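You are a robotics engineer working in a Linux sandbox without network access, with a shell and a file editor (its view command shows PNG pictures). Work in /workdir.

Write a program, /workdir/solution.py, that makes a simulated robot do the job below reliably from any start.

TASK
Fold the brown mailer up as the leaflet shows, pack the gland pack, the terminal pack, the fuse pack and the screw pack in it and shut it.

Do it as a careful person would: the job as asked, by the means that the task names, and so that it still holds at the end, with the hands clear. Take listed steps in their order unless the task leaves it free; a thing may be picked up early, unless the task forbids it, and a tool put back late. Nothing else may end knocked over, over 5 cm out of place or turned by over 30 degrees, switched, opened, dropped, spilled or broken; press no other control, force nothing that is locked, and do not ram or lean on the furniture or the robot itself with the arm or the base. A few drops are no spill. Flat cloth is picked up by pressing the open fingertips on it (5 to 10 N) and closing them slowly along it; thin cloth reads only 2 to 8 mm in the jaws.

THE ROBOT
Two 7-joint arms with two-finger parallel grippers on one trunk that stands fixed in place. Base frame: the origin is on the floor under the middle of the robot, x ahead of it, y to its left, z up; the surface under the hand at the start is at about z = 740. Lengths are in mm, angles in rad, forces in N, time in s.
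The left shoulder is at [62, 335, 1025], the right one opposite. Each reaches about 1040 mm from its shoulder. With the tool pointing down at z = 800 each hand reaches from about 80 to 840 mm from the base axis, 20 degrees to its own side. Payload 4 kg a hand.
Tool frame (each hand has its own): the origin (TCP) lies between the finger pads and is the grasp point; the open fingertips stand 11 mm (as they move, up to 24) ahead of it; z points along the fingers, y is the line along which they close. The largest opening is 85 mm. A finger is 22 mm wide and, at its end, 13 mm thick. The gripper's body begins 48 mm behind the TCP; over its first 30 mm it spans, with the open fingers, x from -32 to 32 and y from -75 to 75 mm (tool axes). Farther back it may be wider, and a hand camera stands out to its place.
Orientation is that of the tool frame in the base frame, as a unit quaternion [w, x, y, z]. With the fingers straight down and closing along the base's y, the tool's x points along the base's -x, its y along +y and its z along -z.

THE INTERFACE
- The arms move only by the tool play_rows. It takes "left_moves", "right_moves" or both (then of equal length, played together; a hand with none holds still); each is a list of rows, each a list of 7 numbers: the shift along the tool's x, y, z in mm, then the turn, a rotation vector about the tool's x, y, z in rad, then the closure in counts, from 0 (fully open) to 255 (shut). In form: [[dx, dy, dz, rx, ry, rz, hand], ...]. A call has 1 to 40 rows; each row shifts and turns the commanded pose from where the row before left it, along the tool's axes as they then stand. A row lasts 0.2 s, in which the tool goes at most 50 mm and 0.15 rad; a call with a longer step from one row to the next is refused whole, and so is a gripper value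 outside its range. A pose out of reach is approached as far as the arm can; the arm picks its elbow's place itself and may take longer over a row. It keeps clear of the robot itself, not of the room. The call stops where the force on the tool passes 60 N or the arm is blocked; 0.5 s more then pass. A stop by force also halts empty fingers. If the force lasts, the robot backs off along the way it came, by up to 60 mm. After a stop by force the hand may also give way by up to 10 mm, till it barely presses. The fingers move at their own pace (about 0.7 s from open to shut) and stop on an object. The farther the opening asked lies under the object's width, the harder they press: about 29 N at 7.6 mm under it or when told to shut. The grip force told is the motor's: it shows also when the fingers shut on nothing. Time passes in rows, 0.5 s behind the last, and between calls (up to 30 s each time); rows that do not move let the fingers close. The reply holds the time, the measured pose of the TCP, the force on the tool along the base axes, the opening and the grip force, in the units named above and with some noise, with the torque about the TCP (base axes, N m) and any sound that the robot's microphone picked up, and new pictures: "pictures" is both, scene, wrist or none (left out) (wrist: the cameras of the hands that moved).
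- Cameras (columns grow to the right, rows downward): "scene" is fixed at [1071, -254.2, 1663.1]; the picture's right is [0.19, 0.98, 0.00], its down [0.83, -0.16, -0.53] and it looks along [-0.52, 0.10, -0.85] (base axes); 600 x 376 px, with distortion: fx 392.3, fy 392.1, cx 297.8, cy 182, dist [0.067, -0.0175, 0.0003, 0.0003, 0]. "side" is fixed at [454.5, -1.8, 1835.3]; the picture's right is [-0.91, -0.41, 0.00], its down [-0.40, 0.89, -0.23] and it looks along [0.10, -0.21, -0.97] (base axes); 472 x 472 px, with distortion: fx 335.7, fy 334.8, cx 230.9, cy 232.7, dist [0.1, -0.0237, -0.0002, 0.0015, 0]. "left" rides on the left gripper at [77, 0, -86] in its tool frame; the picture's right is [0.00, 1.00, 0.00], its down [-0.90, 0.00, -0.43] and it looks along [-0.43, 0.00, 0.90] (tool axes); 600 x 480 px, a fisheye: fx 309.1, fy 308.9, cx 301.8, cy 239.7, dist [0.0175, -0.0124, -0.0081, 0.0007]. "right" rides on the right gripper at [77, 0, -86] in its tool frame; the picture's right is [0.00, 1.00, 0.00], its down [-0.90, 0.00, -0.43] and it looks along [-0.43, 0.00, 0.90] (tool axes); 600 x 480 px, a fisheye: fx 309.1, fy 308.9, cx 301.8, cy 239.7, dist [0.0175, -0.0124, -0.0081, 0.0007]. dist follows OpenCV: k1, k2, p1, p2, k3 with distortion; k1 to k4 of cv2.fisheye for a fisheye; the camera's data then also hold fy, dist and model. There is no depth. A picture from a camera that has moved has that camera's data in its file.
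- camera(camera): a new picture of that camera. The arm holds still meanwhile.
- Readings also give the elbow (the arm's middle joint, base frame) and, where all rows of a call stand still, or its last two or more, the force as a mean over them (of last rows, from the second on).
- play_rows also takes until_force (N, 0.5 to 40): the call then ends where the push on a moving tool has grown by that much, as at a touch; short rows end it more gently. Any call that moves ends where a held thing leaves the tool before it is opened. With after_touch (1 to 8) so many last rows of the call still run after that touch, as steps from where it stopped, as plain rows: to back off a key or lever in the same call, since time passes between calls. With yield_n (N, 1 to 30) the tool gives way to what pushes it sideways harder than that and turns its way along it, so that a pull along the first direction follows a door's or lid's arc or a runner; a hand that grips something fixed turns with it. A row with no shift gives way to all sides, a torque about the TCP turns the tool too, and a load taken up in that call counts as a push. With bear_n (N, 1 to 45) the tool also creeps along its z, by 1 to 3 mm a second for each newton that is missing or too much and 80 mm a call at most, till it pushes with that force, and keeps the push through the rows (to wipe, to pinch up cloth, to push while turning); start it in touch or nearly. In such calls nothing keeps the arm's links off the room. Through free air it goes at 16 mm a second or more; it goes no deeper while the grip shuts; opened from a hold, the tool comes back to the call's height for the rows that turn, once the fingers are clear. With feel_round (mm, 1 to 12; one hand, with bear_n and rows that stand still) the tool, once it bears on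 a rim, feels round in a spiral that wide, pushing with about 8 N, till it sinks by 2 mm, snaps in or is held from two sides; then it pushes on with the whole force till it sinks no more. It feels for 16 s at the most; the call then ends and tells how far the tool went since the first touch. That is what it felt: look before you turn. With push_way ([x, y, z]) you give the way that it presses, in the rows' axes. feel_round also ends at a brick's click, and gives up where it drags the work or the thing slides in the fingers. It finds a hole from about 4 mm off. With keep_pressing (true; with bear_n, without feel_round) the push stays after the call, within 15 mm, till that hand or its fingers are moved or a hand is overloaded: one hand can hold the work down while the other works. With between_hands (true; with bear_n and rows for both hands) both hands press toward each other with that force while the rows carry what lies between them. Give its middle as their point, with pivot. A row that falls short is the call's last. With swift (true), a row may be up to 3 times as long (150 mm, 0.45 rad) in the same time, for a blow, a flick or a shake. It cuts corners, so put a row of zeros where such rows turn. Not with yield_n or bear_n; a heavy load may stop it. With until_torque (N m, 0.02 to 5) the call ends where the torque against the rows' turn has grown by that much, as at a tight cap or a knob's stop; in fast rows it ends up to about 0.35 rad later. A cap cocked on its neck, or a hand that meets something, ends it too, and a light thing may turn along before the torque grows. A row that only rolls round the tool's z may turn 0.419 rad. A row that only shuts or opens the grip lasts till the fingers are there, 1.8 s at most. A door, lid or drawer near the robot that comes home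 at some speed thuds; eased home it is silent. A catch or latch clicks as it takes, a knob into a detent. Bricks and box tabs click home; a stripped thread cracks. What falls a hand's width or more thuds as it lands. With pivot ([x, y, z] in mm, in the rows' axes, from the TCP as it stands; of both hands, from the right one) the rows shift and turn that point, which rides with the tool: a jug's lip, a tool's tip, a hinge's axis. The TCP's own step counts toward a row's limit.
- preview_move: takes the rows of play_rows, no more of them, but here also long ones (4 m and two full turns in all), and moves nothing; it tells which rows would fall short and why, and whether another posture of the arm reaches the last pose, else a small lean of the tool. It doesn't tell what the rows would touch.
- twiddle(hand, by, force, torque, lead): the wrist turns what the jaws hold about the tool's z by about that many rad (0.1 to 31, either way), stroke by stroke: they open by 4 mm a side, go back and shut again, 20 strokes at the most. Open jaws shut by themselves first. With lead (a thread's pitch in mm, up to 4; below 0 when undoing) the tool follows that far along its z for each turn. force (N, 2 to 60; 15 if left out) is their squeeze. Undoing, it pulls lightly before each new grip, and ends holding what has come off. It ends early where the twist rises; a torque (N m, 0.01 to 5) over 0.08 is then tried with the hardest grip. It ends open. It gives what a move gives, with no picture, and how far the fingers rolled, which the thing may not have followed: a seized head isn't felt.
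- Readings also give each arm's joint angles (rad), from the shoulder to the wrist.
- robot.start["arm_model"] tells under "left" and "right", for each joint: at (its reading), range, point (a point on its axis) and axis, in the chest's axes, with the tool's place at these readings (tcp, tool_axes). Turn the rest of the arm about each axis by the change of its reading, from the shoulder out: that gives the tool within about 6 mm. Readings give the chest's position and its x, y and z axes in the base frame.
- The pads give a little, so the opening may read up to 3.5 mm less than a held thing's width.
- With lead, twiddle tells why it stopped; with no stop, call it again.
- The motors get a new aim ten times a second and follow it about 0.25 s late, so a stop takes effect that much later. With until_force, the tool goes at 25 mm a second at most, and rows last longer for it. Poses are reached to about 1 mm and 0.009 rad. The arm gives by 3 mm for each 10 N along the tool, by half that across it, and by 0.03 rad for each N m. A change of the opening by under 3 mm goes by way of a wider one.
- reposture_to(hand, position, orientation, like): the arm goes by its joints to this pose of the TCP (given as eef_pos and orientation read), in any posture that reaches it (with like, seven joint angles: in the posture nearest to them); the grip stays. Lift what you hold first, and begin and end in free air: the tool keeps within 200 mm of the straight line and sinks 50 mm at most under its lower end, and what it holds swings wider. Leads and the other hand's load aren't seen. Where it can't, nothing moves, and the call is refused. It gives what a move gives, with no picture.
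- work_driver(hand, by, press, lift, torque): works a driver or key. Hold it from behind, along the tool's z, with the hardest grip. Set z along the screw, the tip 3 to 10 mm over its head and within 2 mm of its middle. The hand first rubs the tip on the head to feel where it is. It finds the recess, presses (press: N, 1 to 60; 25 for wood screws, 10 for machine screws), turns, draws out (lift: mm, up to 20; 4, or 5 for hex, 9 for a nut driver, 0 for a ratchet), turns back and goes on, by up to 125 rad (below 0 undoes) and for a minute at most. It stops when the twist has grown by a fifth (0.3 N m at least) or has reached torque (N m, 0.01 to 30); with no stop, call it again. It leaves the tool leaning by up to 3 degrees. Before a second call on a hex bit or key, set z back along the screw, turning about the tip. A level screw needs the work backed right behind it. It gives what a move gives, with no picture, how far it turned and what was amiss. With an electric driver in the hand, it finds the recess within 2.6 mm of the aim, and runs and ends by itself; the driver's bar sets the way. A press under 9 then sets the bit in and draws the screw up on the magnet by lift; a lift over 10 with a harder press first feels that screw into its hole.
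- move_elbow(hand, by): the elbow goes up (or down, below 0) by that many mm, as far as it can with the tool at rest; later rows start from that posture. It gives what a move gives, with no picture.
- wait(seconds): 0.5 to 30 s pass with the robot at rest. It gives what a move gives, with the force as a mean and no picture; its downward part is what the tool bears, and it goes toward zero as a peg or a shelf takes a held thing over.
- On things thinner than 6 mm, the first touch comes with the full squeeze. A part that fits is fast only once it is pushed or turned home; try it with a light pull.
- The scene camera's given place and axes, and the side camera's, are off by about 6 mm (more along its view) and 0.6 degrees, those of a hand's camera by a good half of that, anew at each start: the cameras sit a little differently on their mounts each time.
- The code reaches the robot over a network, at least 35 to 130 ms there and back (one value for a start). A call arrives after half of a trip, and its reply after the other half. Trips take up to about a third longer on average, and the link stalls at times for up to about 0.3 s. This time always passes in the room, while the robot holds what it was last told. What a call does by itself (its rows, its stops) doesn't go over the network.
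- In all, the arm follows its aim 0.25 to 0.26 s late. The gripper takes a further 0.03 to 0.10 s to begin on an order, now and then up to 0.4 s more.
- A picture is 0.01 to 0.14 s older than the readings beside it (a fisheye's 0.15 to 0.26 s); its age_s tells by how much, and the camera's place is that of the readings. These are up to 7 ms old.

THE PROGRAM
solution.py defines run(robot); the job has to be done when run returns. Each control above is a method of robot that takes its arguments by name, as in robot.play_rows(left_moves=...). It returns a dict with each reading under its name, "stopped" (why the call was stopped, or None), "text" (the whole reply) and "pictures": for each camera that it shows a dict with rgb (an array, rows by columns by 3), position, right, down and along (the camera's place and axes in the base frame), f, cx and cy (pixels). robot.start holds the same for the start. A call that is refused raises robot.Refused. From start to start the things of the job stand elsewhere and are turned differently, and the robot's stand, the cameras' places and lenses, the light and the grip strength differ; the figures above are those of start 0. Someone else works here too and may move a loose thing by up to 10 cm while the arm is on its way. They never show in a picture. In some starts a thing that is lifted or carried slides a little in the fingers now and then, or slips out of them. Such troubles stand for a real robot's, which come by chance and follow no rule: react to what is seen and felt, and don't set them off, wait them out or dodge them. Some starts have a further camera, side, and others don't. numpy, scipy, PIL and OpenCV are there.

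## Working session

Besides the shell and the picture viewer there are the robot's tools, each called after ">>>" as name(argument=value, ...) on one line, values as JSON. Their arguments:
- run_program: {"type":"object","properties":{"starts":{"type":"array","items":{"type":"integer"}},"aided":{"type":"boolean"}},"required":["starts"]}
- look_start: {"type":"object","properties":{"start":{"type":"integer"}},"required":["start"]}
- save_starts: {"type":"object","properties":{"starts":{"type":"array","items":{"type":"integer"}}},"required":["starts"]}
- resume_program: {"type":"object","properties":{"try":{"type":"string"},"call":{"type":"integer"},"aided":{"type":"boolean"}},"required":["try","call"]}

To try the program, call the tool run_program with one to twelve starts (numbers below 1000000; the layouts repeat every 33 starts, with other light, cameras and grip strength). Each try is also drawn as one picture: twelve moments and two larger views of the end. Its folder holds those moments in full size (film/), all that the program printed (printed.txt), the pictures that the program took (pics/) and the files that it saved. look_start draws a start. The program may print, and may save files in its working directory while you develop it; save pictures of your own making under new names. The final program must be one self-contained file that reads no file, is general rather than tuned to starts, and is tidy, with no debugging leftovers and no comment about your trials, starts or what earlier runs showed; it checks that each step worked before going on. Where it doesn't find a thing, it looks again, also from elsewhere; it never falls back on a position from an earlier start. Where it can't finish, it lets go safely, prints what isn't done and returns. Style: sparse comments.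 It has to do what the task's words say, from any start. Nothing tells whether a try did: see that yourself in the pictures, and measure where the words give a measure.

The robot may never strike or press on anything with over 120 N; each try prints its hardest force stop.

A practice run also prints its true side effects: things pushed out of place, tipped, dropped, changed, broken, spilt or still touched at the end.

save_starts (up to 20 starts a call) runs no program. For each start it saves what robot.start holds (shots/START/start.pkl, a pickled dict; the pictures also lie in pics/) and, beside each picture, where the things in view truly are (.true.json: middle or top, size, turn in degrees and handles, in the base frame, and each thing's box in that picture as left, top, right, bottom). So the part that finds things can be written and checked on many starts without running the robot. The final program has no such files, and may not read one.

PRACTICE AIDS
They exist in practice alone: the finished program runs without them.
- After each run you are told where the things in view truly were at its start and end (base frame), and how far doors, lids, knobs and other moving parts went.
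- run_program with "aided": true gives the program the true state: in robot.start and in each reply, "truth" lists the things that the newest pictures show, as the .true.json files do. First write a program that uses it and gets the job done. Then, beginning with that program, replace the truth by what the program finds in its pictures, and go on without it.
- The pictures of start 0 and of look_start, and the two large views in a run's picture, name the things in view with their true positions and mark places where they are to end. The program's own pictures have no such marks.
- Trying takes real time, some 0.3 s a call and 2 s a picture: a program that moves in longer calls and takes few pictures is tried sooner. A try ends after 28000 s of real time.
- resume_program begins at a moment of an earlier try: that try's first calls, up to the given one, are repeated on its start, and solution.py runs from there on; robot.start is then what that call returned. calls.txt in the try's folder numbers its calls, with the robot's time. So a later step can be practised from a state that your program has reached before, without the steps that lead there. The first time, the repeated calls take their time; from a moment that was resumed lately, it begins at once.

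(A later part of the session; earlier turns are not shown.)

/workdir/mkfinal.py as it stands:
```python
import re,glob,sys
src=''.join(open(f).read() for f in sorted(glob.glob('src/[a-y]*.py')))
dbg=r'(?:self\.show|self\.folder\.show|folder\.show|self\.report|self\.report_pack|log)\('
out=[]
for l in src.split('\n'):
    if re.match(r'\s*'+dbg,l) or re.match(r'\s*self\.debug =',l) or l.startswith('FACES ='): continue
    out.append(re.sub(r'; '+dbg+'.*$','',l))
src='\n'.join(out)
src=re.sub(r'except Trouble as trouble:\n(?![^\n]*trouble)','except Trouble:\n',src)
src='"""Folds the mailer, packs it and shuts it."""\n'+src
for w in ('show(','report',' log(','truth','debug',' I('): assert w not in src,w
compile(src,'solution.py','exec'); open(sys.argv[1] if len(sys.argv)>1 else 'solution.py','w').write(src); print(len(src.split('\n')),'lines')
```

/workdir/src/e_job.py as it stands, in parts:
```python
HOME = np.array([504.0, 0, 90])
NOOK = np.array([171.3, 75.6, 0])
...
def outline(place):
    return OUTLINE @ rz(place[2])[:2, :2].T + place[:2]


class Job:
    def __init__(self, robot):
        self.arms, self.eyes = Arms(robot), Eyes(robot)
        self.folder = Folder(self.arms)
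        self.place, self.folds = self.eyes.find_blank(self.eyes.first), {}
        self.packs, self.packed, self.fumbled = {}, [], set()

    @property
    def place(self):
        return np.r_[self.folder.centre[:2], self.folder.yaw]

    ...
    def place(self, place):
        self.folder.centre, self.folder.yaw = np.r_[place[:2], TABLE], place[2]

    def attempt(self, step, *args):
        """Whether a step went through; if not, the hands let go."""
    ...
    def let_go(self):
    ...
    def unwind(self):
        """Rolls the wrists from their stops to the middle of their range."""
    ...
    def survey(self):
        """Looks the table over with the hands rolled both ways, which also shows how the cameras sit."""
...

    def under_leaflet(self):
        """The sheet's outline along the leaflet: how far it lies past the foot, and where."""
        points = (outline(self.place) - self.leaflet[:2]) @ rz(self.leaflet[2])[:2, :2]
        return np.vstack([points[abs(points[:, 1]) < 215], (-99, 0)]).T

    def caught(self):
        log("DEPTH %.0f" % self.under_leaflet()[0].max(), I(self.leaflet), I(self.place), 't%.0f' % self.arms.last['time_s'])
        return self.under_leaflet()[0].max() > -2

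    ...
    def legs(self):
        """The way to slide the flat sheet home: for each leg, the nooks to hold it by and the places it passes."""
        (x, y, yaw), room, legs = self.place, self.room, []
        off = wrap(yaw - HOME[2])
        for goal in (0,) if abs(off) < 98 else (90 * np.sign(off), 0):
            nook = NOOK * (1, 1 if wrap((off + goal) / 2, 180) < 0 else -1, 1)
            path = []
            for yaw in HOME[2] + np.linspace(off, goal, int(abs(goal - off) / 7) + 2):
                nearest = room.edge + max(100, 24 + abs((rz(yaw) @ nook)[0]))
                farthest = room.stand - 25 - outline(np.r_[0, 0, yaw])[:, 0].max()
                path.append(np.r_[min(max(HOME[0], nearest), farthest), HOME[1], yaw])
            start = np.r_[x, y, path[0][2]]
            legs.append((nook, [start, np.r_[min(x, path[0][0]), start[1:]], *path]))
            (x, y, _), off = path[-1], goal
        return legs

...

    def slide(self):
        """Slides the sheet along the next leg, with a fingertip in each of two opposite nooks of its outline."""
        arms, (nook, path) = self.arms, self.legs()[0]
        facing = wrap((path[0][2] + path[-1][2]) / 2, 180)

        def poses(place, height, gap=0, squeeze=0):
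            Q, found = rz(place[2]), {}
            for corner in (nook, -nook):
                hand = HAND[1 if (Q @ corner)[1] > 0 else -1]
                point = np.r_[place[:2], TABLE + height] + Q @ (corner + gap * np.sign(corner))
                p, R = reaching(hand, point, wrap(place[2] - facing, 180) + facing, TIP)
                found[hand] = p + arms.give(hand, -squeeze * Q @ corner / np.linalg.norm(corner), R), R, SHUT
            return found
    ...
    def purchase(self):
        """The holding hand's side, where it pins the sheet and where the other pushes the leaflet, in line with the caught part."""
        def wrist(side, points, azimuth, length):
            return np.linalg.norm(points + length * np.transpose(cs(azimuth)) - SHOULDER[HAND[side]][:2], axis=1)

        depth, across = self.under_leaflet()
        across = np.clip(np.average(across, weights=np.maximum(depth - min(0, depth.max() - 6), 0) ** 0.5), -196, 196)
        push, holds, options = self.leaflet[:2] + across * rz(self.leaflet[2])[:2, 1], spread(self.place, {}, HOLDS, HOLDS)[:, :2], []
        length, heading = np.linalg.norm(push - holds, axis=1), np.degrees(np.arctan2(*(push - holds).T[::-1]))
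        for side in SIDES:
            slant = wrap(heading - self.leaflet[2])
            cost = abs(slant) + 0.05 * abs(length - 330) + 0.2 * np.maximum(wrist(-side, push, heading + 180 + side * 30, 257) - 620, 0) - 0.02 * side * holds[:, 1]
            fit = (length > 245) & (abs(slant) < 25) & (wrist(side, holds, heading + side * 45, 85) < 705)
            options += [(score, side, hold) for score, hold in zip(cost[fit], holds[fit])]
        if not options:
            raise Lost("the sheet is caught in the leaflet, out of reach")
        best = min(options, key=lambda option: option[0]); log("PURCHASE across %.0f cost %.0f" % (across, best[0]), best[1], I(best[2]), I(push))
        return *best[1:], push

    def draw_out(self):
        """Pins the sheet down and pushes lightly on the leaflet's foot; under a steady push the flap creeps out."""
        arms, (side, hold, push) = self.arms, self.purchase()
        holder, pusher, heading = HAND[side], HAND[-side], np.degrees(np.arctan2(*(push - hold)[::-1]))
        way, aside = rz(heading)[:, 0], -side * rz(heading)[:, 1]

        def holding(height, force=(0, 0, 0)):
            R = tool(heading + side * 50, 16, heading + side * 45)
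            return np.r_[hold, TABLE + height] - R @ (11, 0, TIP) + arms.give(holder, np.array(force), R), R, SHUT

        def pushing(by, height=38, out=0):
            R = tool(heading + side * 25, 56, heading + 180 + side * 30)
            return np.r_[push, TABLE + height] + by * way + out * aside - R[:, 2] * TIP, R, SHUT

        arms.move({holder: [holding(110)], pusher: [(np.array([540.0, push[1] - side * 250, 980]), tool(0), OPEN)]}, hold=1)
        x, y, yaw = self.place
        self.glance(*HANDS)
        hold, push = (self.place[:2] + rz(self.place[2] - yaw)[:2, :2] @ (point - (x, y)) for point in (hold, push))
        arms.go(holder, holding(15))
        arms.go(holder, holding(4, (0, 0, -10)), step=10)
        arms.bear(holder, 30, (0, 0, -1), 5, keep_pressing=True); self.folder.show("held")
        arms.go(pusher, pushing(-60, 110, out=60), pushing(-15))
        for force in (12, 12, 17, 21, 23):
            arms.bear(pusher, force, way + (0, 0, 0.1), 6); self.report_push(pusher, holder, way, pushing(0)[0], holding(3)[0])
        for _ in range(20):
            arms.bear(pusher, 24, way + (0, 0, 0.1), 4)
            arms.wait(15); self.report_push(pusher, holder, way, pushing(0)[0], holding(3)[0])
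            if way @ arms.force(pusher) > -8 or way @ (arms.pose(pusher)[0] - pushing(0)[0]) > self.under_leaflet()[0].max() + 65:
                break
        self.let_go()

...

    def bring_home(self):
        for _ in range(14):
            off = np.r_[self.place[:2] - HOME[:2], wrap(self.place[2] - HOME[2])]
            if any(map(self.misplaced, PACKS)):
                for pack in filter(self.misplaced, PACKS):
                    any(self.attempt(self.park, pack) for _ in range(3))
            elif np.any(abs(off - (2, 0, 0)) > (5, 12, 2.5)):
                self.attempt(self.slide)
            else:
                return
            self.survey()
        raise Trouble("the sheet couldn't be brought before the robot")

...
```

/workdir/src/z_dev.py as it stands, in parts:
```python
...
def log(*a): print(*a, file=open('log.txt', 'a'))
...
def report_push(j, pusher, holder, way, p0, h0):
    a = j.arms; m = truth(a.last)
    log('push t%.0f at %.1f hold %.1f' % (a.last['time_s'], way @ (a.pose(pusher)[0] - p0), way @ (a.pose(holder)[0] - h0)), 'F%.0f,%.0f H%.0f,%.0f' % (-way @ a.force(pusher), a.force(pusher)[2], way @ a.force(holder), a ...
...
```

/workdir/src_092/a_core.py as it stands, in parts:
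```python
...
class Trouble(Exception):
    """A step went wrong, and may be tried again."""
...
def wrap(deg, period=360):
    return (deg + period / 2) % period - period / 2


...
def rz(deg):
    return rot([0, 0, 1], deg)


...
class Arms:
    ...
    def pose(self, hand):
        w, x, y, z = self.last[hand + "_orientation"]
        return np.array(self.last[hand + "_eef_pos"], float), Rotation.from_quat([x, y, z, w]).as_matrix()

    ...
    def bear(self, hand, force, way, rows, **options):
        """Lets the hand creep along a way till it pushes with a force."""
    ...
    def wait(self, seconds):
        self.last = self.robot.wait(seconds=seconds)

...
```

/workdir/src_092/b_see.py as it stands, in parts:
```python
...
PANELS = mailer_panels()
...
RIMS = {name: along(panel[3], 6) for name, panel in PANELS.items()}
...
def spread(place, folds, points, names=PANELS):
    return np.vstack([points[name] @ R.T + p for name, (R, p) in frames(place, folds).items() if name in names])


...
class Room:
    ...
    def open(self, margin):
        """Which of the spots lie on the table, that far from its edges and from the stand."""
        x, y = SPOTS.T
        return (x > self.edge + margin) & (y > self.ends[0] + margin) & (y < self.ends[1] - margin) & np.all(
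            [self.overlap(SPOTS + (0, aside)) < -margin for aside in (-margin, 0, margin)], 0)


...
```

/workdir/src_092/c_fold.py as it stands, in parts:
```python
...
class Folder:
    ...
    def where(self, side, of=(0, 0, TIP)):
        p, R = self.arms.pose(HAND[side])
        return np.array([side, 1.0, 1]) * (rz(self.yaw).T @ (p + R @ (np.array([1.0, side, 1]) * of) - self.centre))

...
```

View /workdir/runs/093_start1/film.png

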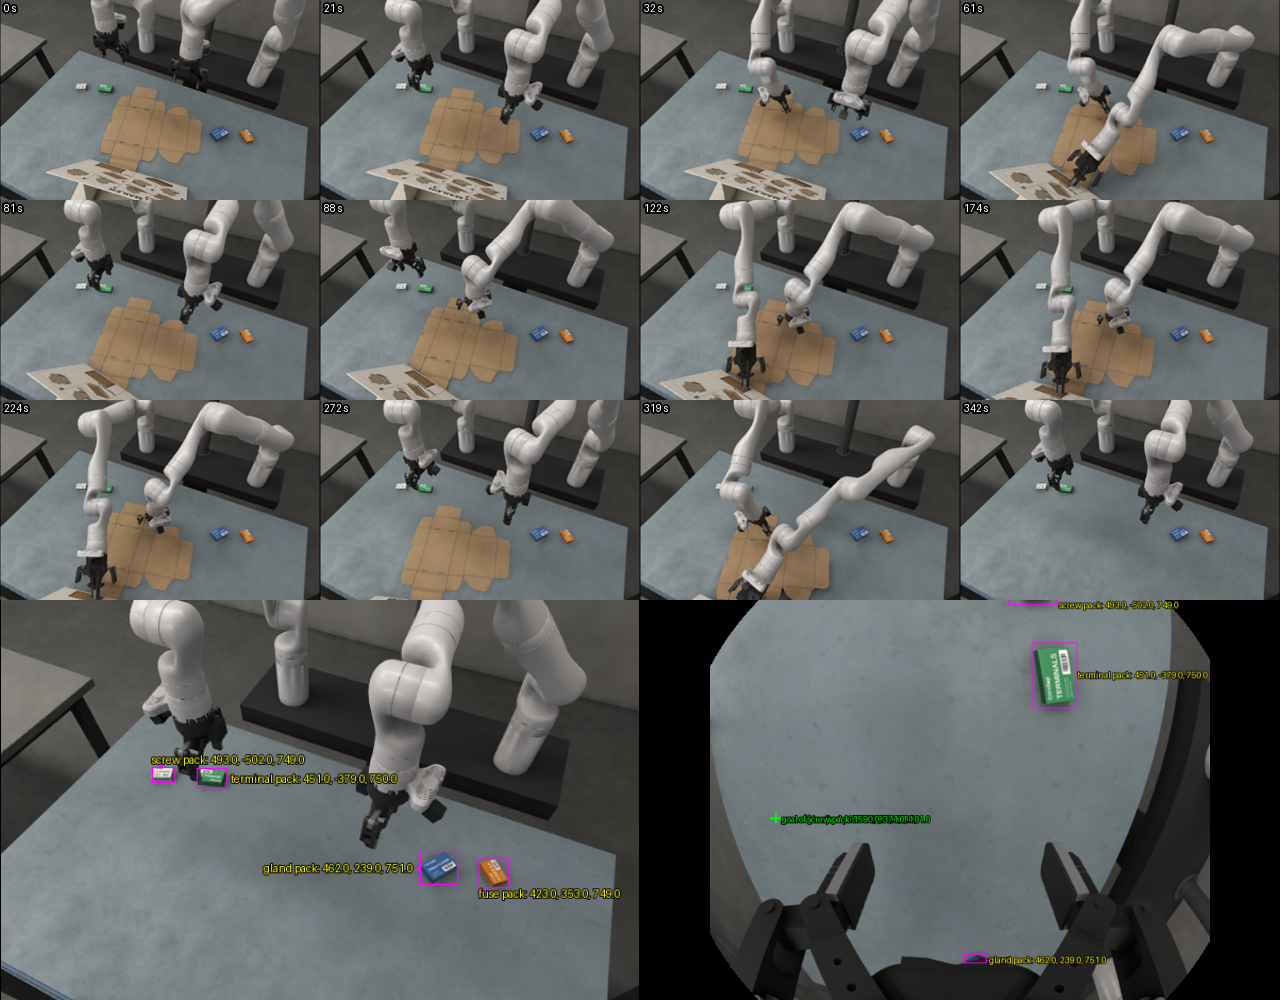

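```bash
cd /workdir && python3 - <<'E'
s=open('src/e_job.py').read()
def rep(a,b,n=1):
    global s
    assert s.count(a)>=1,a
    s=s.replace(a,b)
rep('''    def under_leaflet(self):
        """The sheet's outline along the leaflet: how far it lies past the foot, and where."""
        points = (outline(self.place) - self.leaflet[:2]) @ rz(self.leaflet[2])[:2, :2]
        return np.vstack([points[abs(points[:, 1]) < 215], (-99, 0)]).T
''','''    def under_leaflet(self, names=PANELS):
        """These panels' rims along the leaflet: how far they lie past its foot, and where."""
        rim = spread(self.place, {}, {name: RIMS[name][0] for name in names}, names)[:, :2]
        rim = (rim - self.leaflet[:2]) @ rz(self.leaflet[2])[:2, :2]
        return np.vstack([rim[abs(rim[:, 1]) < 215], (-999, 0)]).T
''')
rep('''        depth, across = self.under_leaflet()
        across = np.clip(np.average(across, weights=np.maximum(depth - min(0, depth.max() - 6), 0) ** 0.5), -196, 196)
''','''        flap = max(PANELS, key=lambda name: self.under_leaflet([name])[0].max())
        depth, across = self.under_leaflet([flap])
        middle = np.average(across, weights=np.maximum(depth - min(0, depth.max() - 6), 0))
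        depth, across = self.under_leaflet([name for name in PANELS if name != flap])
        swing = np.arctan2(-depth, abs(across - middle)) + 9 * (abs(across - middle) < 55)
        across = np.clip(middle + (swing.min() < 0.45) * (middle - across[swing.argmin()]), -196, 196); log("FLAP", flap, "middle %.0f swing %.2f" % (middle, swing.min()))
''')
rep('''"""The holding hand's side, where it pins the sheet and where the other pushes the leaflet, in line with the caught part."""''',
'''"""The holding hand's side, where it pins the sheet, and where the other pushes the leaflet:
        beside the caught flap, if another part of the sheet serves as a fulcrum."""''')
rep('''    def draw_out(self):''','''    def draw_out(self, limit):''')
rep('''arms.bear(holder, 30,''','''arms.bear(holder, 33,''')
a=s.index('        for force in (12, 12, 17, 21, 23):'); b=s.index('    def bring_home(self):')
s=s[:a]+'''        stroke = min(125, limit - self.leaflet[0] + 25)
        for i, force in enumerate((12, 12, 12, 17, 21, 24, *[26] * 70)):
            arms.bear(pusher, force, way + (0, 0, 0.1), 4); self.report_push(pusher, holder, way, pushing(0)[0], holding(3)[0])
            felt = -way @ arms.force(pusher)
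            if way @ (arms.pose(pusher)[0] - pushing(0)[0]) > stroke or i > 5 and felt < 8:
                break
            if felt > 22:
                arms.wait(5)
        self.let_go()

    def free_sheet(self):
        self.unwind()
        self.survey()
        start, limit = self.place, self.leaflet[0] + 90
        for _ in range(8):
            if self.caught() and self.place[0] > start[0] + 25:
                self.attempt(self.slide, diagonal(wrap(self.place[2] - HOME[2])), [self.place, np.r_[start[:2], self.place[2]]])
                self.survey()
            if not self.caught():
                return
            if self.leaflet[0] < limit - 25:
                self.attempt(self.draw_out, limit)
                self.survey()
        if self.caught():
            raise Trouble("the sheet is stuck fast under the leaflet")

'''+s[b:]
rep('''    def slide(self):
        """Slides the sheet along the next leg, with a fingertip in each of two opposite nooks of its outline."""
        arms, (nook, path) = self.arms, self.legs()[0]
        facing = wrap((path[0][2] + path[-1][2]) / 2, 180)
''','''    def slide(self, nook, path):
        """Slides the sheet along a path, with a fingertip in each of two opposite nooks of its outline."""
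        arms, facing = self.arms, wrap((path[0][2] + path[-1][2]) / 2, 180)
''')
rep("self.attempt(self.slide)","self.attempt(self.slide, *self.legs()[0])")
rep('''            nook = NOOK * (1, 1 if wrap((off + goal) / 2, 180) < 0 else -1, 1)
            path = []
''','''            nook, path = diagonal((off + goal) / 2), []
''')
rep('''class Job:''','''def diagonal(turn):
    """The nook that, with the one opposite, lies most across the robot's front when the sheet is turned so far from home."""
    return NOOK * (1, 1 if wrap(turn, 180) < 0 else -1, 1)


class Job:''')
open('src/e_job.py','w').write(s)
E
sed -i 's/self\\.report_pack|log/self\\.report_pack|self\\.report_push|log/' mkfinal.py; python3 mk.py stop=home; cat > lg.sh <<'E'
#!/bin/bash
# lg.sh run every starts...
r=$1; e=$2; shift; shift
for k in "$@"; do d=runs/${r}_start$k; echo == $d; grep -vE "^(SEE|ROOM|SPOT|--|held|down|squeeze|\[)" $d/log.txt | awk -v e=$e '/^push/{n++; last=$0; if(n%e==6%e){print; last=""}; next}{if(last!="")print last; last="";n=0; if($0!=prev)print; prev=$0}' | cut -c1-100 | awk '/^DEPTH/{if($NF==t){keep=$0;next} if(keep)print keep; keep=$0;t=$NF;next}{if(keep)print keep;keep="";print}END{if(keep)print keep}'; done
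E
chmod +x lg.sh
```

```text
(no output)
```

>>> run_program(starts=[2,6,17,23,30])

```text
start 2: the program ran to its end; ended at 152 s after 86 calls; force stops 0; side effects: none; picture: runs/094_start2/film.png
truly, at the start (base frame, mm): brown mailer middle [541.0, -36.0, 743.0], turned -50.0 degrees; gland pack middle [467.0, 319.0, 751.0], turned 54.0 degrees; brown mailer inside top [544.0, -34.0, 744.0], turned -50.0 degrees; terminal pack middle [358.0, -182.0, 750.0], turned 171.0 degrees; fuse pack middle [311.0, 215.0, 749.0], turned 128.0 degrees; screw pack middle [524.0, -334.0, 749.0], turned 159.0 degrees; brown mailer left back ear middle [530.0, 123.0, 742.0], turned to 1.0 degrees (shut 90.0, open 0.0); brown mailer left lid wing middle [612.0, 175.0, 743.0], turned to 0.7 degrees (shut 90.0, open 0.0); brown mailer left wall top middle [432.0, 94.0, 741.0], turned to 0.1 degrees (shut 90.0, open 0.0); brown mailer left inner wall middle [409.0, 120.0, 742.0], turned to 0.0 degrees (shut 90.0, open 0.0); brown mailer left outer wall middle [454.0, 67.0, 741.0], turned to 0.7 degrees (shut 90.0, open 0.0); brown mailer right front ear middle [552.0, -195.0, 745.0], turned to -0.2 degrees (shut 90.0, open 0.0); brown mailer back wall middle [614.0, 25.0, 743.0], turned to -0.0 degrees (shut 90.0, open 0.0); brown mailer lid middle [686.0, 86.0, 744.0], turned to 1.0 degrees (shut 90.0, open 0.0); brown mailer front wall middle [468.0, -98.0, 743.0], turned to 0.1 degrees (shut 90.0, open 0.0); brown mailer left front ear middle [386.0, 1.0, 742.0], turned to 0.8 degrees (shut 90.0, open 0.0)
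truly, at the end (base frame, mm): brown mailer middle [603.0, -53.0, 741.0], turned -45.0 degrees; gland pack middle [467.0, 319.0, 751.0], turned 54.0 degrees; brown mailer inside top [606.0, -50.0, 743.0], turned -45.0 degrees; terminal pack middle [358.0, -182.0, 750.0], turned 171.0 degrees; fuse pack middle [311.0, 215.0, 749.0], turned 128.0 degrees; screw pack middle [524.0, -334.0, 749.0], turned 159.0 degrees; brown mailer left back ear middle [578.0, 104.0, 742.0], turned to 0.9 degrees (shut 90.0, open 0.0); brown mailer right front ear middle [629.0, -210.0, 742.0], turned to 0.4 degrees (shut 90.0, open 0.0); brown mailer left lid wing middle [655.0, 164.0, 742.0], turned to 0.1 degrees (shut 90.0, open 0.0); brown mailer left wall top middle [482.0, 66.0, 742.0], turned to -0.1 degrees (shut 90.0, open 0.0); brown mailer front wall middle [536.0, -121.0, 742.0], turned to 0.2 degrees (shut 90.0, open 0.0); brown mailer left inner wall middle [458.0, 90.0, 742.0], turned to 0.1 degrees (shut 90.0, open 0.0); brown mailer left outer wall middle [507.0, 42.0, 742.0], turned to 0.0 degrees (shut 90.0, open 0.0); brown mailer right outer wall middle [699.0, -148.0, 742.0], turned to 0.3 degrees (shut 90.0, open 0.0); brown mailer back wall middle [670.0, 15.0, 742.0], turned to 0.0 degrees (shut 90.0, open 0.0); brown mailer right wall top middle [724.0, -172.0, 742.0], turned to -0.1 degrees (shut 90.0, open 0.0)
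truly, parts that move: brown mailer left back ear turns from 90 (shut) to 0 (open) degrees: 1 at the start, 0.9 to 1.9 on the way, 0.9 at the end; brown mailer left lid wing turns from 90 (shut) to 0 (open) degrees: 0.7 at the start, -0.1 to 1 on the way, 0.1 at the end; brown mailer left wall top turns from 90 (shut) to 0 (open) degrees: 0.1 at the start, -0.9 to 0.2 on the way, -0.1 at the end; brown mailer left inner wall turns from 90 (shut) to 0 (open) degrees: 0 at the start, 0 to 1 on the way, 0.1 at the end; brown mailer left outer wall turns from 90 (shut) to 0 (open) degrees: 0.7 at the start, -0.1 to 1.8 on the way, 0 at the end; brown mailer right front ear turns from 90 (shut) to 0 (open) degrees: -0.2 at the start, -0.4 to 0.4 on the way, 0.4 at the end; brown mailer back wall turns from 90 (shut) to 0 (open) degrees: -0 at the start, -0.2 to 0.5 on the way, 0 at the end; brown mailer lid turns from 90 (shut) to 0 (open) degrees: 1 at the start, 0.2 to 1.6 on the way, 0.2 at the end
reached home

start 6: the program ran to its end; ended at 4080 s after 1388 calls; force stops 0; side effects: none; picture: runs/094_start6/film.png
truly, at the start (base frame, mm): brown mailer middle [611.0, 115.0, 743.0], turned -126.0 degrees; gland pack middle [426.0, 230.0, 751.0], turned -89.0 degrees; brown mailer inside top [614.0, 112.0, 745.0], turned -126.0 degrees; terminal pack middle [630.0, -135.0, 750.0], turned -121.0 degrees; fuse pack middle [439.0, 482.0, 749.0], turned -76.0 degrees; screw pack middle [445.0, -126.0, 749.0], turned 70.0 degrees; brown mailer right inner wall middle [492.0, -51.0, 742.0], turned to 0.1 degrees (shut 90.0, open 0.0); brown mailer right wall top middle [512.0, -24.0, 742.0], turned to 0.2 degrees (shut 90.0, open 0.0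); brown mailer right outer wall middle [533.0, 5.0, 742.0], turned to 0.8 degrees (shut 90.0, open 0.0); brown mailer right front ear middle [460.0, 65.0, 742.0], turned to 0.9 degrees (shut 90.0, open 0.0); brown mailer right back ear middle [613.0, -45.0, 742.0], turned to 1.0 degrees (shut 90.0, open 0.0); brown mailer front wall middle [534.0, 170.0, 743.0], turned to 0.0 degrees (shut 90.0, open 0.0); brown mailer left front ear middle [609.0, 274.0, 745.0], turned to -0.4 degrees (shut 90.0, open 0.0); brown mailer right lid wing middle [699.0, -90.0, 742.0], turned to 1.1 degrees (shut 90.0, open 0.0); brown mailer back wall middle [689.0, 59.0, 743.0], turned to -0.1 degrees (shut 90.0, open 0.0); brown mailer left outer wall middle [690.0, 224.0, 745.0], turned to -0.7 degrees (shut 90.0, open 0.0)
truly, at the end (base frame, mm): brown mailer middle [616.0, 95.0, 741.0], turned -75.0 degrees; gland pack middle [414.0, 242.0, 751.0], turned -71.0 degrees; brown mailer inside top [620.0, 96.0, 743.0], turned -75.0 degrees; terminal pack middle [1041.0, -142.0, 750.0], turned -13.0 degrees; fuse pack middle [439.0, 482.0, 749.0], turned -76.0 degrees; screw pack middle [437.0, -147.0, 749.0], turned 67.0 degrees; brown mailer left wall top middle [571.0, 259.0, 742.0], turned to -0.0 degrees (shut 90.0, open 0.0); brown mailer left inner wall middle [562.0, 292.0, 742.0], turned to -0.0 degrees (shut 90.0, open 0.0); brown mailer left outer wall middle [580.0, 225.0, 742.0], turned to 0.0 degrees (shut 90.0, open 0.0); brown mailer right front ear middle [559.0, -54.0, 742.0], turned to 0.4 degrees (shut 90.0, open 0.0); brown mailer left front ear middle [491.0, 194.0, 742.0], turned to 0.1 degrees (shut 90.0, open 0.0); brown mailer right wall top middle [661.0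, -69.0, 742.0], turned to -0.0 degrees (shut 90.0, open 0.0); brown mailer right inner wall middle [670.0, -102.0, 742.0], turned to -0.1 degrees (shut 90.0, open 0.0); brown mailer left back ear middle [673.0, 244.0, 743.0], turned to 0.1 degrees (shut 90.0, open 0.0); brown mailer right outer wall middle [651.0, -35.0, 742.0], turned to 0.1 degrees (shut 90.0, open 0.0); brown mailer front wall middle [524.0, 70.0, 741.0], turned to 0.0 degrees (shut 90.0, open 0.0)
truly, parts that move: brown mailer right inner wall turns from 90 (shut) to 0 (open) degrees: 0.1 at the start, -0.1 to 0.8 on the way, -0.1 at the end; brown mailer right wall top turns from 90 (shut) to 0 (open) degrees: 0.2 at the start, -0.7 to 0.7 on the way, -0 at the end; brown mailer right outer wall turns from 90 (shut) to 0 (open) degrees: 0.8 at the start, -0 to 2.1 on the way, 0.1 at the end; brown mailer right front ear turns from 90 (shut) to 0 (open) degrees: 0.9 at the start, 0 to 2.7 on the way, 0.4 at the end; brown mailer right back ear turns from 90 (shut) to 0 (open) degrees: 1 at the start, 0 to 2.3 on the way, 0.1 at the end; brown mailer front wall turns from 90 (shut) to 0 (open) degrees: 0 at the start, 0 to 0.5 on the way, 0 at the end; brown mailer left front ear turns from 90 (shut) to 0 (open) degrees: -0.4 at the start, -0.4 to 1.1 on the way, 0.1 at the end; brown mailer right lid wing turns from 90 (shut) to 0 (open) degrees: 1.1 at the start, 0 to 1.7 on the way, -0 at the end
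TROUBLE in free the sheet is stuck fast under the leaflet

start 17: the program ran to its end; ended at 225 s after 118 calls; force stops 0; side effects: none; picture: runs/094_start17/film.png
truly, at the start (base frame, mm): brown mailer middle [562.0, -2.0, 742.0], turned -53.0 degrees; gland pack middle [401.0, 307.0, 751.0], turned 3.0 degrees; brown mailer inside top [565.0, 0.0, 744.0], turned -53.0 degrees; terminal pack middle [396.0, -143.0, 750.0], turned 79.0 degrees; fuse pack middle [494.0, 343.0, 749.0], turned -98.0 degrees; screw pack middle [502.0, -322.0, 749.0], turned 42.0 degrees; brown mailer left inner wall middle [440.0, 161.0, 743.0], turned to 0.1 degrees (shut 90.0, open 0.0); brown mailer left back ear middle [561.0, 157.0, 743.0], turned to -0.2 degrees (shut 90.0, open 0.0); brown mailer left wall top middle [460.0, 134.0, 743.0], turned to -0.1 degrees (shut 90.0, open 0.0); brown mailer right front ear middle [563.0, -162.0, 742.0], turned to 0.7 degrees (shut 90.0, open 0.0); brown mailer left outer wall middle [481.0, 106.0, 743.0], turned to -0.4 degrees (shut 90.0, open 0.0); brown mailer left lid wing middle [646.0, 204.0, 745.0], turned to 0.0 degrees (shut 90.0, open 0.0); brown mailer front wall middle [485.0, -59.0, 742.0], turned to 0.1 degrees (shut 90.0, open 0.0); brown mailer right outer wall middle [642.0, -111.0, 742.0], turned to 0.4 degrees (shut 90.0, open 0.0); brown mailer right wall top middle [663.0, -139.0, 742.0], turned to 0.1 degrees (shut 90.0, open 0.0); brown mailer right inner wall middle [683.0, -166.0, 742.0], turned to 0.1 degrees (shut 90.0, open 0.0)
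truly, at the end (base frame, mm): brown mailer middle [580.0, -36.0, 742.0], turned -47.0 degrees; gland pack middle [401.0, 307.0, 751.0], turned 3.0 degrees; brown mailer inside top [583.0, -34.0, 743.0], turned -47.0 degrees; terminal pack middle [396.0, -143.0, 750.0], turned 79.0 degrees; fuse pack middle [494.0, 343.0, 749.0], turned -98.0 degrees; screw pack middle [502.0, -322.0, 749.0], turned 42.0 degrees; brown mailer right front ear middle [598.0, -195.0, 742.0], turned to 0.4 degrees (shut 90.0, open 0.0); brown mailer left back ear middle [562.0, 122.0, 742.0], turned to 0.3 degrees (shut 90.0, open 0.0); brown mailer left lid wing middle [641.0, 178.0, 742.0], turned to 0.1 degrees (shut 90.0, open 0.0); brown mailer front wall middle [510.0, -101.0, 742.0], turned to 0.2 degrees (shut 90.0, open 0.0); brown mailer left wall top middle [464.0, 88.0, 742.0], turned to 0.2 degrees (shut 90.0, open 0.0); brown mailer left inner wall middle [441.0, 113.0, 742.0], turned to 0.0 degrees (shut 90.0, open 0.0); brown mailer left outer wall middle [488.0, 63.0, 742.0], turned to 0.0 degrees (shut 90.0, open 0.0); brown mailer right outer wall middle [672.0, -135.0, 742.0], turned to 0.1 degrees (shut 90.0, open 0.0); brown mailer right wall top middle [696.0, -161.0, 742.0], turned to -0.0 degrees (shut 90.0, open 0.0); brown mailer right inner wall middle [719.0, -186.0, 742.0], turned to -0.0 degrees (shut 90.0, open 0.0)
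truly, parts that move: brown mailer left inner wall turns from 90 (shut) to 0 (open) degrees: 0.1 at the start, 0 to 1.6 on the way, 0 at the end; brown mailer left back ear turns from 90 (shut) to 0 (open) degrees: -0.2 at the start, -0.2 to 1.8 on the way, 0.3 at the end; brown mailer left wall top turns from 90 (shut) to 0 (open) degrees: -0.1 at the start, -0.9 to 0.4 on the way, 0.2 at the end; brown mailer right front ear turns from 90 (shut) to 0 (open) degrees: 0.7 at the start, -0.4 to 1.3 on the way, 0.4 at the end; brown mailer left outer wall turns from 90 (shut) to 0 (open) degrees: -0.4 at the start, -2 to 1.7 on the way, 0 at the end; brown mailer left lid wing turns from 90 (shut) to 0 (open) degrees: 0 at the start, 0 to 1.6 on the way, 0.1 at the end; brown mailer front wall turns from 90 (shut) to 0 (open) degrees: 0.1 at the start, -0.2 to 0.2 on the way, 0.2 at the end; brown mailer right outer wall turns from 90 (shut) to 0 (open) degrees: 0.4 at the start, -0.7 to 0.7 on the way, 0.1 at the end
reached home

start 23: the program ran to its end; ended at 470 s after 277 calls; force stops 0; side effects: none; picture: runs/094_start23/film.png
truly, at the start (base frame, mm): brown mailer middle [520.0, -58.0, 742.0], turned -71.0 degrees; gland pack middle [565.0, 323.0, 751.0], turned 124.0 degrees; brown mailer inside top [524.0, -57.0, 744.0], turned -71.0 degrees; terminal pack middle [465.0, -302.0, 750.0], turned 41.0 degrees; fuse pack middle [510.0, 239.0, 749.0], turned -21.0 degrees; screw pack middle [619.0, -413.0, 749.0], turned -49.0 degrees; brown mailer left inner wall middle [453.0, 135.0, 742.0], turned to 0.0 degrees (shut 90.0, open 0.0); brown mailer left wall top middle [464.0, 102.0, 742.0], turned to 0.0 degrees (shut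 90.0, open 0.0); brown mailer left back ear middle [567.0, 94.0, 742.0], turned to -0.0 degrees (shut 90.0, open 0.0); brown mailer left outer wall middle [476.0, 69.0, 742.0], turned to 0.2 degrees (shut 90.0, open 0.0); brown mailer right front ear middle [473.0, -211.0, 742.0], turned to -0.0 degrees (shut 90.0, open 0.0); brown mailer right outer wall middle [564.0, -186.0, 742.0], turned to -0.6 degrees (shut 90.0, open 0.0); brown mailer right wall top middle [575.0, -219.0, 742.0], turned to -0.0 degrees (shut 90.0, open 0.0); brown mailer left lid wing middle [663.0, 113.0, 743.0], turned to -0.0 degrees (shut 90.0, open 0.0); brown mailer right inner wall middle [587.0, -251.0, 742.0], turned to 0.2 degrees (shut 90.0, open 0.0); brown mailer left front ear middle [389.0, 33.0, 742.0], turned to 0.5 degrees (shut 90.0, open 0.0)
truly, at the end (base frame, mm): brown mailer middle [427.0, 86.0, 744.0], turned -103.0 degrees; gland pack middle [567.0, 324.0, 751.0], turned 126.0 degrees; brown mailer inside top [431.0, 85.0, 745.0], turned -103.0 degrees; terminal pack middle [456.0, -304.0, 750.0], turned 44.0 degrees; fuse pack middle [461.0, 342.0, 749.0], turned -12.0 degrees; screw pack middle [619.0, -413.0, 749.0], turned -49.0 degrees; brown mailer left wall top middle [465.0, 252.0, 742.0], turned to 0.1 degrees (shut 90.0, open 0.0); brown mailer left inner wall middle [473.0, 285.0, 742.0], turned to -0.0 degrees (shut 90.0, open 0.0); brown mailer left outer wall middle [457.0, 218.0, 742.0], turned to 1.4 degrees (shut 90.0, open 0.0); brown mailer right back ear middle [491.0, -60.0, 746.0], turned to 0.0 degrees (shut 90.0, open 0.0); brown mailer right inner wall middle [382.0, -113.0, 746.0], turned to -0.1 degrees (shut 90.0, open 0.0); brown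 mailer right wall top middle [390.0, -79.0, 746.0], turned to -0.1 degrees (shut 90.0, open 0.0); brown mailer right outer wall middle [397.0, -45.0, 746.0], turned to -0.9 degrees (shut 90.0, open 0.0); brown mailer left back ear middle [548.0, 191.0, 742.0], turned to 1.3 degrees (shut 90.0, open 0.0); brown mailer left front ear middle [364.0, 233.0, 742.0], turned to 1.2 degrees (shut 90.0, open 0.0); brown mailer right lid wing middle [588.0, -69.0, 748.0], turned to -0.1 degrees (shut 90.0, open 0.0)
truly, parts that move: brown mailer left inner wall turns from 90 (shut) to 0 (open) degrees: 0 at the start, 0 to 0.7 on the way, -0 at the end; brown mailer left wall top turns from 90 (shut) to 0 (open) degrees: 0 at the start, -0.7 to 0.5 on the way, 0.1 at the end; brown mailer left back ear turns from 90 (shut) to 0 (open) degrees: -0 at the start, -0 to 1.9 on the way, 1.3 at the end; brown mailer left outer wall turns from 90 (shut) to 0 (open) degrees: 0.2 at the start, 0.1 to 1.8 on the way, 1.4 at the end; brown mailer right front ear turns from 90 (shut) to 0 (open) degrees: -0 at the start, -3.5 to 0.5 on the way, -0.1 at the end; brown mailer right outer wall turns from 90 (shut) to 0 (open) degrees: -0.6 at the start, -4.4 to 0.5 on the way, -0.9 at the end; brown mailer right wall top turns from 90 (shut) to 0 (open) degrees: -0 at the start, -0.4 to 1.4 on the way, -0.1 at the end; brown mailer left lid wing turns from 90 (shut) to 0 (open) degrees: -0 at the start, -0 to 1 on the way, 0.5 at the end
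TROUBLE in free the sheet is stuck fast under the leaflet

start 30: the program ran to its end; ended at 515 s after 273 calls; force stops 2, the hardest at 60 N; side effects: none; picture: runs/094_start30/film.png
truly, at the start (base frame, mm): brown mailer middle [580.0, -104.0, 742.0], turned -107.0 degrees; gland pack middle [351.0, 262.0, 751.0], turned 119.0 degrees; brown mailer inside top [584.0, -105.0, 744.0], turned -107.0 degrees; terminal pack middle [586.0, -457.0, 750.0], turned -147.0 degrees; fuse pack middle [495.0, 255.0, 749.0], turned 150.0 degrees; screw pack middle [395.0, 32.0, 749.0], turned -33.0 degrees; brown mailer left front ear middle [527.0, 47.0, 742.0], turned to 0.2 degrees (shut 90.0, open 0.0); brown mailer left inner wall middle [639.0, 91.0, 742.0], turned to 0.0 degrees (shut 90.0, open 0.0); brown mailer left wall top middle [629.0, 59.0, 742.0], turned to 0.0 degrees (shut 90.0, open 0.0); brown mailer right inner wall middle [520.0, -299.0, 743.0], turned to -0.0 degrees (shut 90.0, open 0.0); brown mailer left outer wall middle [619.0, 25.0, 742.0], turned to 0.1 degrees (shut 90.0, open 0.0); brown mailer right wall top middle [530.0, -266.0, 743.0], turned to -0.0 degrees (shut 90.0, open 0.0); brown mailer right front ear middle [452.0, -199.0, 742.0], turned to -0.0 degrees (shut 90.0, open 0.0); brown mailer right outer wall middle [541.0, -233.0, 743.0], turned to -0.1 degrees (shut 90.0, open 0.0); brown mailer right back ear middle [633.0, -254.0, 743.0], turned to -0.0 degrees (shut 90.0, open 0.0); brown mailer front wall middle [489.0, -76.0, 742.0], turned to 0.0 degrees (shut 90.0, open 0.0)
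truly, at the end (base frame, mm): brown mailer middle [855.0, 186.0, 742.0], turned -162.0 degrees; gland pack middle [351.0, 262.0, 751.0], turned 119.0 degrees; brown mailer inside top [856.0, 182.0, 743.0], turned -162.0 degrees; terminal pack middle [586.0, -457.0, 750.0], turned -147.0 degrees; fuse pack middle [495.0, 255.0, 749.0], turned 150.0 degrees; screw pack middle [395.0, 32.0, 749.0], turned -33.0 degrees; brown mailer right front ear middle [703.0, 235.0, 742.0], turned to 0.0 degrees (shut 90.0, open 0.0); brown mailer right inner wall middle [661.0, 122.0, 742.0], turned to 0.4 degrees (shut 90.0, open 0.0); brown mailer right wall top middle [694.0, 133.0, 742.0], turned to 0.1 degrees (shut 90.0, open 0.0); brown mailer right outer wall middle [727.0, 144.0, 742.0], turned to -0.6 degrees (shut 90.0, open 0.0); brown mailer right lid wing middle [805.0, -31.0, 745.0], turned to 0.5 degrees (shut 90.0, open 0.0); brown mailer right back ear middle [762.0, 56.0, 743.0], turned to 0.2 degrees (shut 90.0, open 0.0); brown mailer front wall middle [825.0, 276.0, 742.0], turned to 0.3 degrees (shut 90.0, open 0.0); brown mailer back wall middle [885.0, 95.0, 742.0], turned to 0.4 degrees (shut 90.0, open 0.0); brown mailer lid middle [914.0, 6.0, 744.0], turned to 0.8 degrees (shut 90.0, open 0.0); brown mailer tuck flap middle [943.0, -80.0, 746.0], turned to 0.3 degrees (shut 90.0, open 0.0)
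truly, parts that move: brown mailer left front ear turns from 90 (shut) to 0 (open) degrees: 0.2 at the start, -0.3 to 1.7 on the way, 0.2 at the end; brown mailer left inner wall turns from 90 (shut) to 0 (open) degrees: 0 at the start, -0.1 to 0.8 on the way, 0.2 at the end; brown mailer left wall top turns from 90 (shut) to 0 (open) degrees: 0 at the start, -0.7 to 0.7 on the way, -0 at the end; brown mailer right inner wall turns from 90 (shut) to 0 (open) degrees: -0 at the start, -0.1 to 0.4 on the way, 0.4 at the end; brown mailer left outer wall turns from 90 (shut) to 0 (open) degrees: 0.1 at the start, -0.7 to 0.5 on the way, 0.3 at the end; brown mailer right wall top turns from 90 (shut) to 0 (open) degrees: -0 at the start, -0.1 to 0.9 on the way, 0.1 at the end; brown mailer right front ear turns from 90 (shut) to 0 (open) degrees: -0 at the start, -1 to 1.2 on the way, 0 at the end; brown mailer right outer wall turns from 90 (shut) to 0 (open) degrees: -0.1 at the start, -0.7 to 0.9 on the way, -0.6 at the end
AGAIN stopped in row 5 (right hand): the force on the tool passed its limit at 60 N (the readings are from aft t372
TROUBLE in free the sheet is stuck fast under the leaflet
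```

```bash
cd /workdir; ./lg.sh 094 25 2 17 23 30
```

```text
== runs/094_start2
DEPTH 17 (809.6 80.2 0.0) (554.5 -39.5 314.7) t19
FLAP tuck middle 34 swing -0.08
PURCHASE across 131 cost 17 -1 (428.2 136.6) (809.6 211.1)
push t42 at 94.2 hold 5.5 F2,2 H-1,31 None
push t43 at 118.3 hold 5.7 F3,2 H-0,31 None
DEPTH 21 (833.5 86.2 -12.0) (579.3 -36.3 315.2) t64
FLAP ('wing', 1) middle -63 swing -0.10
PURCHASE across -155 cost 1 -1 (499.9 -2.5) (801.2 -65.7)
push t88 at 20.2 hold 10.3 F21,8 H6,32 None
push t132 at 107.2 hold 15.4 F-0,0 H12,34 None
DEPTH -26 (899.5 65.2 1.2) (602.2 -52.6 315.5) t152
== runs/094_start17
DEPTH 41 (793.5 22.5 9.0) (528.0 8.4 307.5) t20
FLAP tuck middle 115 swing -0.04
PURCHASE across 196 cost 2 1 (407.1 162.7) (762.8 216.1)
push t45 at 43.8 hold 8.4 F21,10 H6,32 None
push t103 at 116.0 hold 12.7 F19,12 H13,32 None
DEPTH 13 (825.0 37.5 -10.2) (567.2 13.9 307.8) t124
carried t143  | None | (-189.6 35.6 0.0) (-3.6 4.4 5.5) | (-151.9 -117.5 -0.1) (-6.1 1.1 5.8)
DEPTH 7 (802.9 31.5 -15.0) (542.7 -6.4 309.9) t157
FLAP ('wing', 1) middle -2 swing 0.01
PURCHASE across -98 cost 0 1 (465.6 21.9) (777.4 -63.6)
push t181 at 34.4 hold 11.6 F21,7 H8,32 None
push t205 at 104.1 hold 15.3 F0,0 H12,35 None
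DEPTH -111 (952.5 -18.8 -9.5) (580.7 -35.8 312.8) t225
== runs/094_start23
DEPTH 50 (761.4 -112.5 -13.8) (517.8 -53.7 287.9) t18
FLAP tuck middle 101 swing -0.18
PURCHASE across 196 cost -3 1 (484.5 160.4) (808.2 77.8)
push t40 at 47.1 hold 10.4 F21,9 H6,31 None
push t132 at 116.5 hold 18.0 F26,17 H17,32 None
DEPTH 116 (956.9 -298.5 16.2) (704.5 -115.5 281.3) t152
DEPTH 147 (1034.0 -251.2 31.2) (760.7 -110.4 274.1) t177
carried t196  | None | (-234.0 -167.0 2.7) (-0.4 2.8 8.3) | (-109.8 -300.5 0.0) (-3.2 3.9 7.7)
DEPTH 119 (826.4 -291.0 1.8) (626.8 -103.3 276.5) t210
DEPTH 31 (1042.1 -135.0 -31.2) (716.8 -173.7 276.3) t237
carried t259  | None | (-331.2 -80.6 2.9) (0.5 2.8 7.8) | (-2.3 -241.1 -0.1) (-6.9 3.4 13.0)
DEPTH 60 (754.6 -165.0 -7.2) (513.9 -30.5 274.3) t273
FLAP tuck middle 126 swing -0.15
PURCHASE across 187 cost 2 1 (421.2 81.2) (778.0 20.6)
push t297 at 90.1 hold 8.8 F15,5 H3,31 None
push t308 at 129.4 hold 14.4 F18,7 H12,33 None
DEPTH 122 (700.6 -155.2 -1.5) (515.2 -13.8 270.7) t327
FLAP tuck middle 125 swing -0.84
PURCHASE across 184 cost 1 1 (410.6 35.0) (705.4 28.8)
push t353 at 118.4 hold 5.8 F-0,-0 H2,33 None
push t354 at 142.1 hold 5.9 F-0,-0 H2,33 None
DEPTH 31 (733.6 -99.8 -11.2) (471.6 39.0 267.4) t375
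FLAP tuck middle 105 swing 0.28
PURCHASE across 196 cost -2 1 (444.2 165.6) (771.7 92.5)
push t399 at 97.5 hold 5.5 F13,5 H3,31 None
push t403 at 137.2 hold 11.5 F17,9 H11,32 None
DEPTH 134 (707.1 -95.2 27.0) (442.6 64.1 263.4) t422
FLAP tuck middle 129 swing -1.00
PURCHASE across 74 cost 0 -1 (433.9 -150.5) (673.6 -29.5)
push t447 at 112.2 hold 3.4 F3,2 H-3,33 None
push t448 at 136.0 hold 3.8 F2,2 H-3,33 None
DEPTH 25 (695.4 -125.2 -7.8) (433.6 86.2 257.0) t470
TROUBLE in free the sheet is stuck fast under the leaflet
at t470  | None | (-176.3 -3.4 216.2) (-0.1 0.1 -0.1) | (-194.3 82.0 216.1) (-0.0 -0.2 0.1)
== runs/094_start30
DEPTH 48 (855.0 -33.8 -5.2) (579.7 -106.2 252.5) t21
FLAP tuck middle -124 swing 0.04
PURCHASE across -187 cost 7 1 (516.0 -171.9) (838.1 -219.6)
push t44 at 32.1 hold 13.7 F21,5 H8,31 None
push t188 at 119.7 hold 17.0 F16,8 H11,33 None
DEPTH 42 (899.0 -22.5 4.7) (633.0 -94.0 254.0) t210
carried t229  | None | (-117.9 -124.0 -0.1) (-3.1 0.7 4.4) | (-211.7 47.1 2.7) (1.1 1.6 8.4)
DEPTH 35 (866.0 -18.8 4.5) (592.5 -97.5 254.1) t243
FLAP tuck middle -109 swing 0.14
PURCHASE across -196 cost 13 1 (473.0 -210.0) (881.4 -214.1)
push t266 at 40.4 hold 13.6 F20,8 H8,33 None
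push t303 at 108.3 hold 17.0 F1,1 H13,31 None
DEPTH 20 (983.5 -16.5 -10.2) (689.1 -0.5 238.0) t326
DEPTH 17 (1001.0 12.8 -21.7) (702.3 64.6 228.7) t352
AGAIN stopped in row 5 (right hand): the force on the tool passed its limit at 60 N (the readings ar
DEPTH 21 (985.4 -30.0 -28.2) (715.0 83.2 220.7) t389
DEPTH 31 (994.6 -28.5 -31.2) (780.3 138.1 207.3) t417
DEPTH 82 (944.1 -30.0 -8.0) (810.3 158.9 203.1) t450
DEPTH 129 (923.1 -45.0 4.3) (834.1 174.3 199.9) t482
DEPTH 130 (935.9 -37.5 2.0) (856.1 183.4 198.0) t514
TROUBLE in free the sheet is stuck fast under the leaflet
at t514  | None | (255.2 -174.1 215.6) (-0.1 -0.0 -0.1) | (-372.3 188.3 215.3) (0.3 0.4 0.1)
```

```bash
cd /workdir && ./lg.sh 094 60 6
```

```text
== runs/094_start6
DEPTH 27 (857.0 54.0 7.8) (583.9 87.7 241.7) t20
FLAP tuck middle -47 swing -0.03
PURCHASE across -146 cost 8 1 (512.2 -117.0) (876.8 -90.3)
push t44 at 42.3 hold 10.4 F18,6 H5,31 None
push t61 at 127.1 hold 13.8 F2,2 H10,33 None
DEPTH 58 (917.0 112.5 23.5) (680.7 22.1 295.4) t82
carried t102  | None | (-275.0 19.8 -0.1) (-0.8 4.1 6.2) | (-66.1 -134.3 0.0) (-6.6 -1.0 5.0)
DEPTH 56 (827.1 172.5 25.0) (587.6 87.7 295.0) t115
FLAP tuck middle 24 swing 0.02
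PURCHASE across 115 cost 5 -1 (477.1 121.1) (778.3 277.2)
push t139 at 17.7 hold 12.5 F21,2 H8,31 None
push t554 at 39.3 hold 18.7 F27,6 H18,32 None
push t624 at 41.2 hold 18.8 F26,6 H17,32 None
DEPTH 55 (854.5 174.0 21.2) (611.8 97.0 291.4) t651
carried t670  | None | (-174.8 49.2 -0.2) (-3.5 4.2 4.2) | (-167.0 -103.1 -0.2) (-4.4 2.3 6.2)
DEPTH 55 (828.6 165.0 21.5) (587.8 85.0 291.5) t684
FLAP tuck middle 14 swing 0.02
PURCHASE across -77 cost 3 -1 (535.6 -17.2) (856.9 93.1)
push t710 at 16.0 hold 12.9 F21,2 H8,31 None
push t1125 at 36.4 hold 19.0 F27,6 H18,32 None
push t1195 at 38.6 hold 18.9 F27,6 H18,32 None
DEPTH 55 (861.0 165.0 21.2) (614.9 98.2 291.5) t1222
carried t1243  | None | (-177.5 47.0 0.0) (-5.6 4.9 4.1) | (-168.5 -107.9 0.0) (-6.0 0.5 4.1)
DEPTH 56 (831.0 156.0 21.0) (586.4 88.6 290.7) t1257
FLAP tuck middle 24 swing 0.01
PURCHASE across -67 cost 3 -1 (532.7 -12.8) (855.1 93.3)
push t1285 at 17.2 hold 13.8 F20,2 H8,31 None
push t1700 at 37.2 hold 19.8 F26,6 H18,32 None
push t1770 at 39.3 hold 19.8 F27,7 H18,32 None
DEPTH 56 (861.0 163.5 20.0) (614.7 100.7 290.6) t1796
carried t1814  | None | (-173.7 47.8 -0.1) (-6.3 6.4 6.3) | (-172.3 -106.5 -0.2) (-5.6 0.6 5.3)
DEPTH 56 (832.9 150.0 19.7) (586.2 88.8 289.6) t1828
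FLAP tuck middle 25 swing 0.01
PURCHASE across -66 cost 3 -1 (530.7 -11.7) (855.1 88.1)
push t1853 at 16.5 hold 13.9 F21,2 H8,31 None
push t2267 at 37.9 hold 19.8 F26,6 H18,31 None
push t2337 at 40.0 hold 19.6 F27,6 H17,31 None
DEPTH 54 (867.1 153.8 19.7) (616.2 100.7 289.6) t2364
carried t2385  | None | (-174.8 46.2 -0.1) (-6.5 6.2 5.7) | (-170.8 -108.0 0.1) (-6.2 1.8 5.6)
DEPTH 55 (835.4 142.5 18.8) (586.1 88.7 288.6) t2398
FLAP tuck middle 29 swing 0.02
PURCHASE across -62 cost 3 -1 (528.8 -10.7) (855.5 83.6)
push t2424 at 15.4 hold 11.6 F21,2 H8,31 None
push t2839 at 36.5 hold 18.3 F27,6 H18,32 None
push t2909 at 38.4 hold 18.2 F27,7 H17,32 None
DEPTH 54 (865.1 150.0 17.7) (614.7 98.8 287.8) t2936
carried t2955  | None | (-174.5 46.3 -0.1) (-6.3 4.8 3.5) | (-172.6 -106.3 0.0) (-6.7 1.2 4.8)
DEPTH 56 (838.6 127.5 17.3) (585.8 87.8 286.9) t2969
FLAP tuck middle 36 swing 0.01
PURCHASE across -55 cost 3 -1 (525.6 -9.9) (854.9 75.3)
push t2995 at 13.2 hold 12.2 F21,2 H8,31 None
push t3410 at 34.1 hold 18.5 F27,6 H17,31 None
push t3480 at 36.1 hold 18.5 F27,7 H17,31 None
DEPTH 53 (869.4 138.8 16.2) (615.2 97.5 286.1) t3507
carried t3528  | None | (-173.1 46.3 0.2) (-5.5 5.8 4.0) | (-168.4 -106.2 -0.2) (-6.0 0.3 5.4)
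DEPTH 56 (841.9 123.8 16.5) (588.8 85.7 285.9) t3542
FLAP tuck middle 33 swing 0.01
PURCHASE across -57 cost 3 -1 (526.9 -10.9) (858.1 69.0)
push t3568 at 13.5 hold 10.7 F21,2 H7,31 None
push t3983 at 34.2 hold 17.7 F26,6 H17,32 None
push t4053 at 36.2 hold 17.7 F27,6 H17,32 None
DEPTH 53 (871.5 136.5 14.8) (618.1 96.0 285.0) t4079
TROUBLE in free the sheet is stuck fast under the leaflet
at t4079  | None | (-182.6 -11.2 215.9) (0.1 0.1 -0.0) | (-184.6 -110.2 216.0) (0.3 0.2 -0.1)
```

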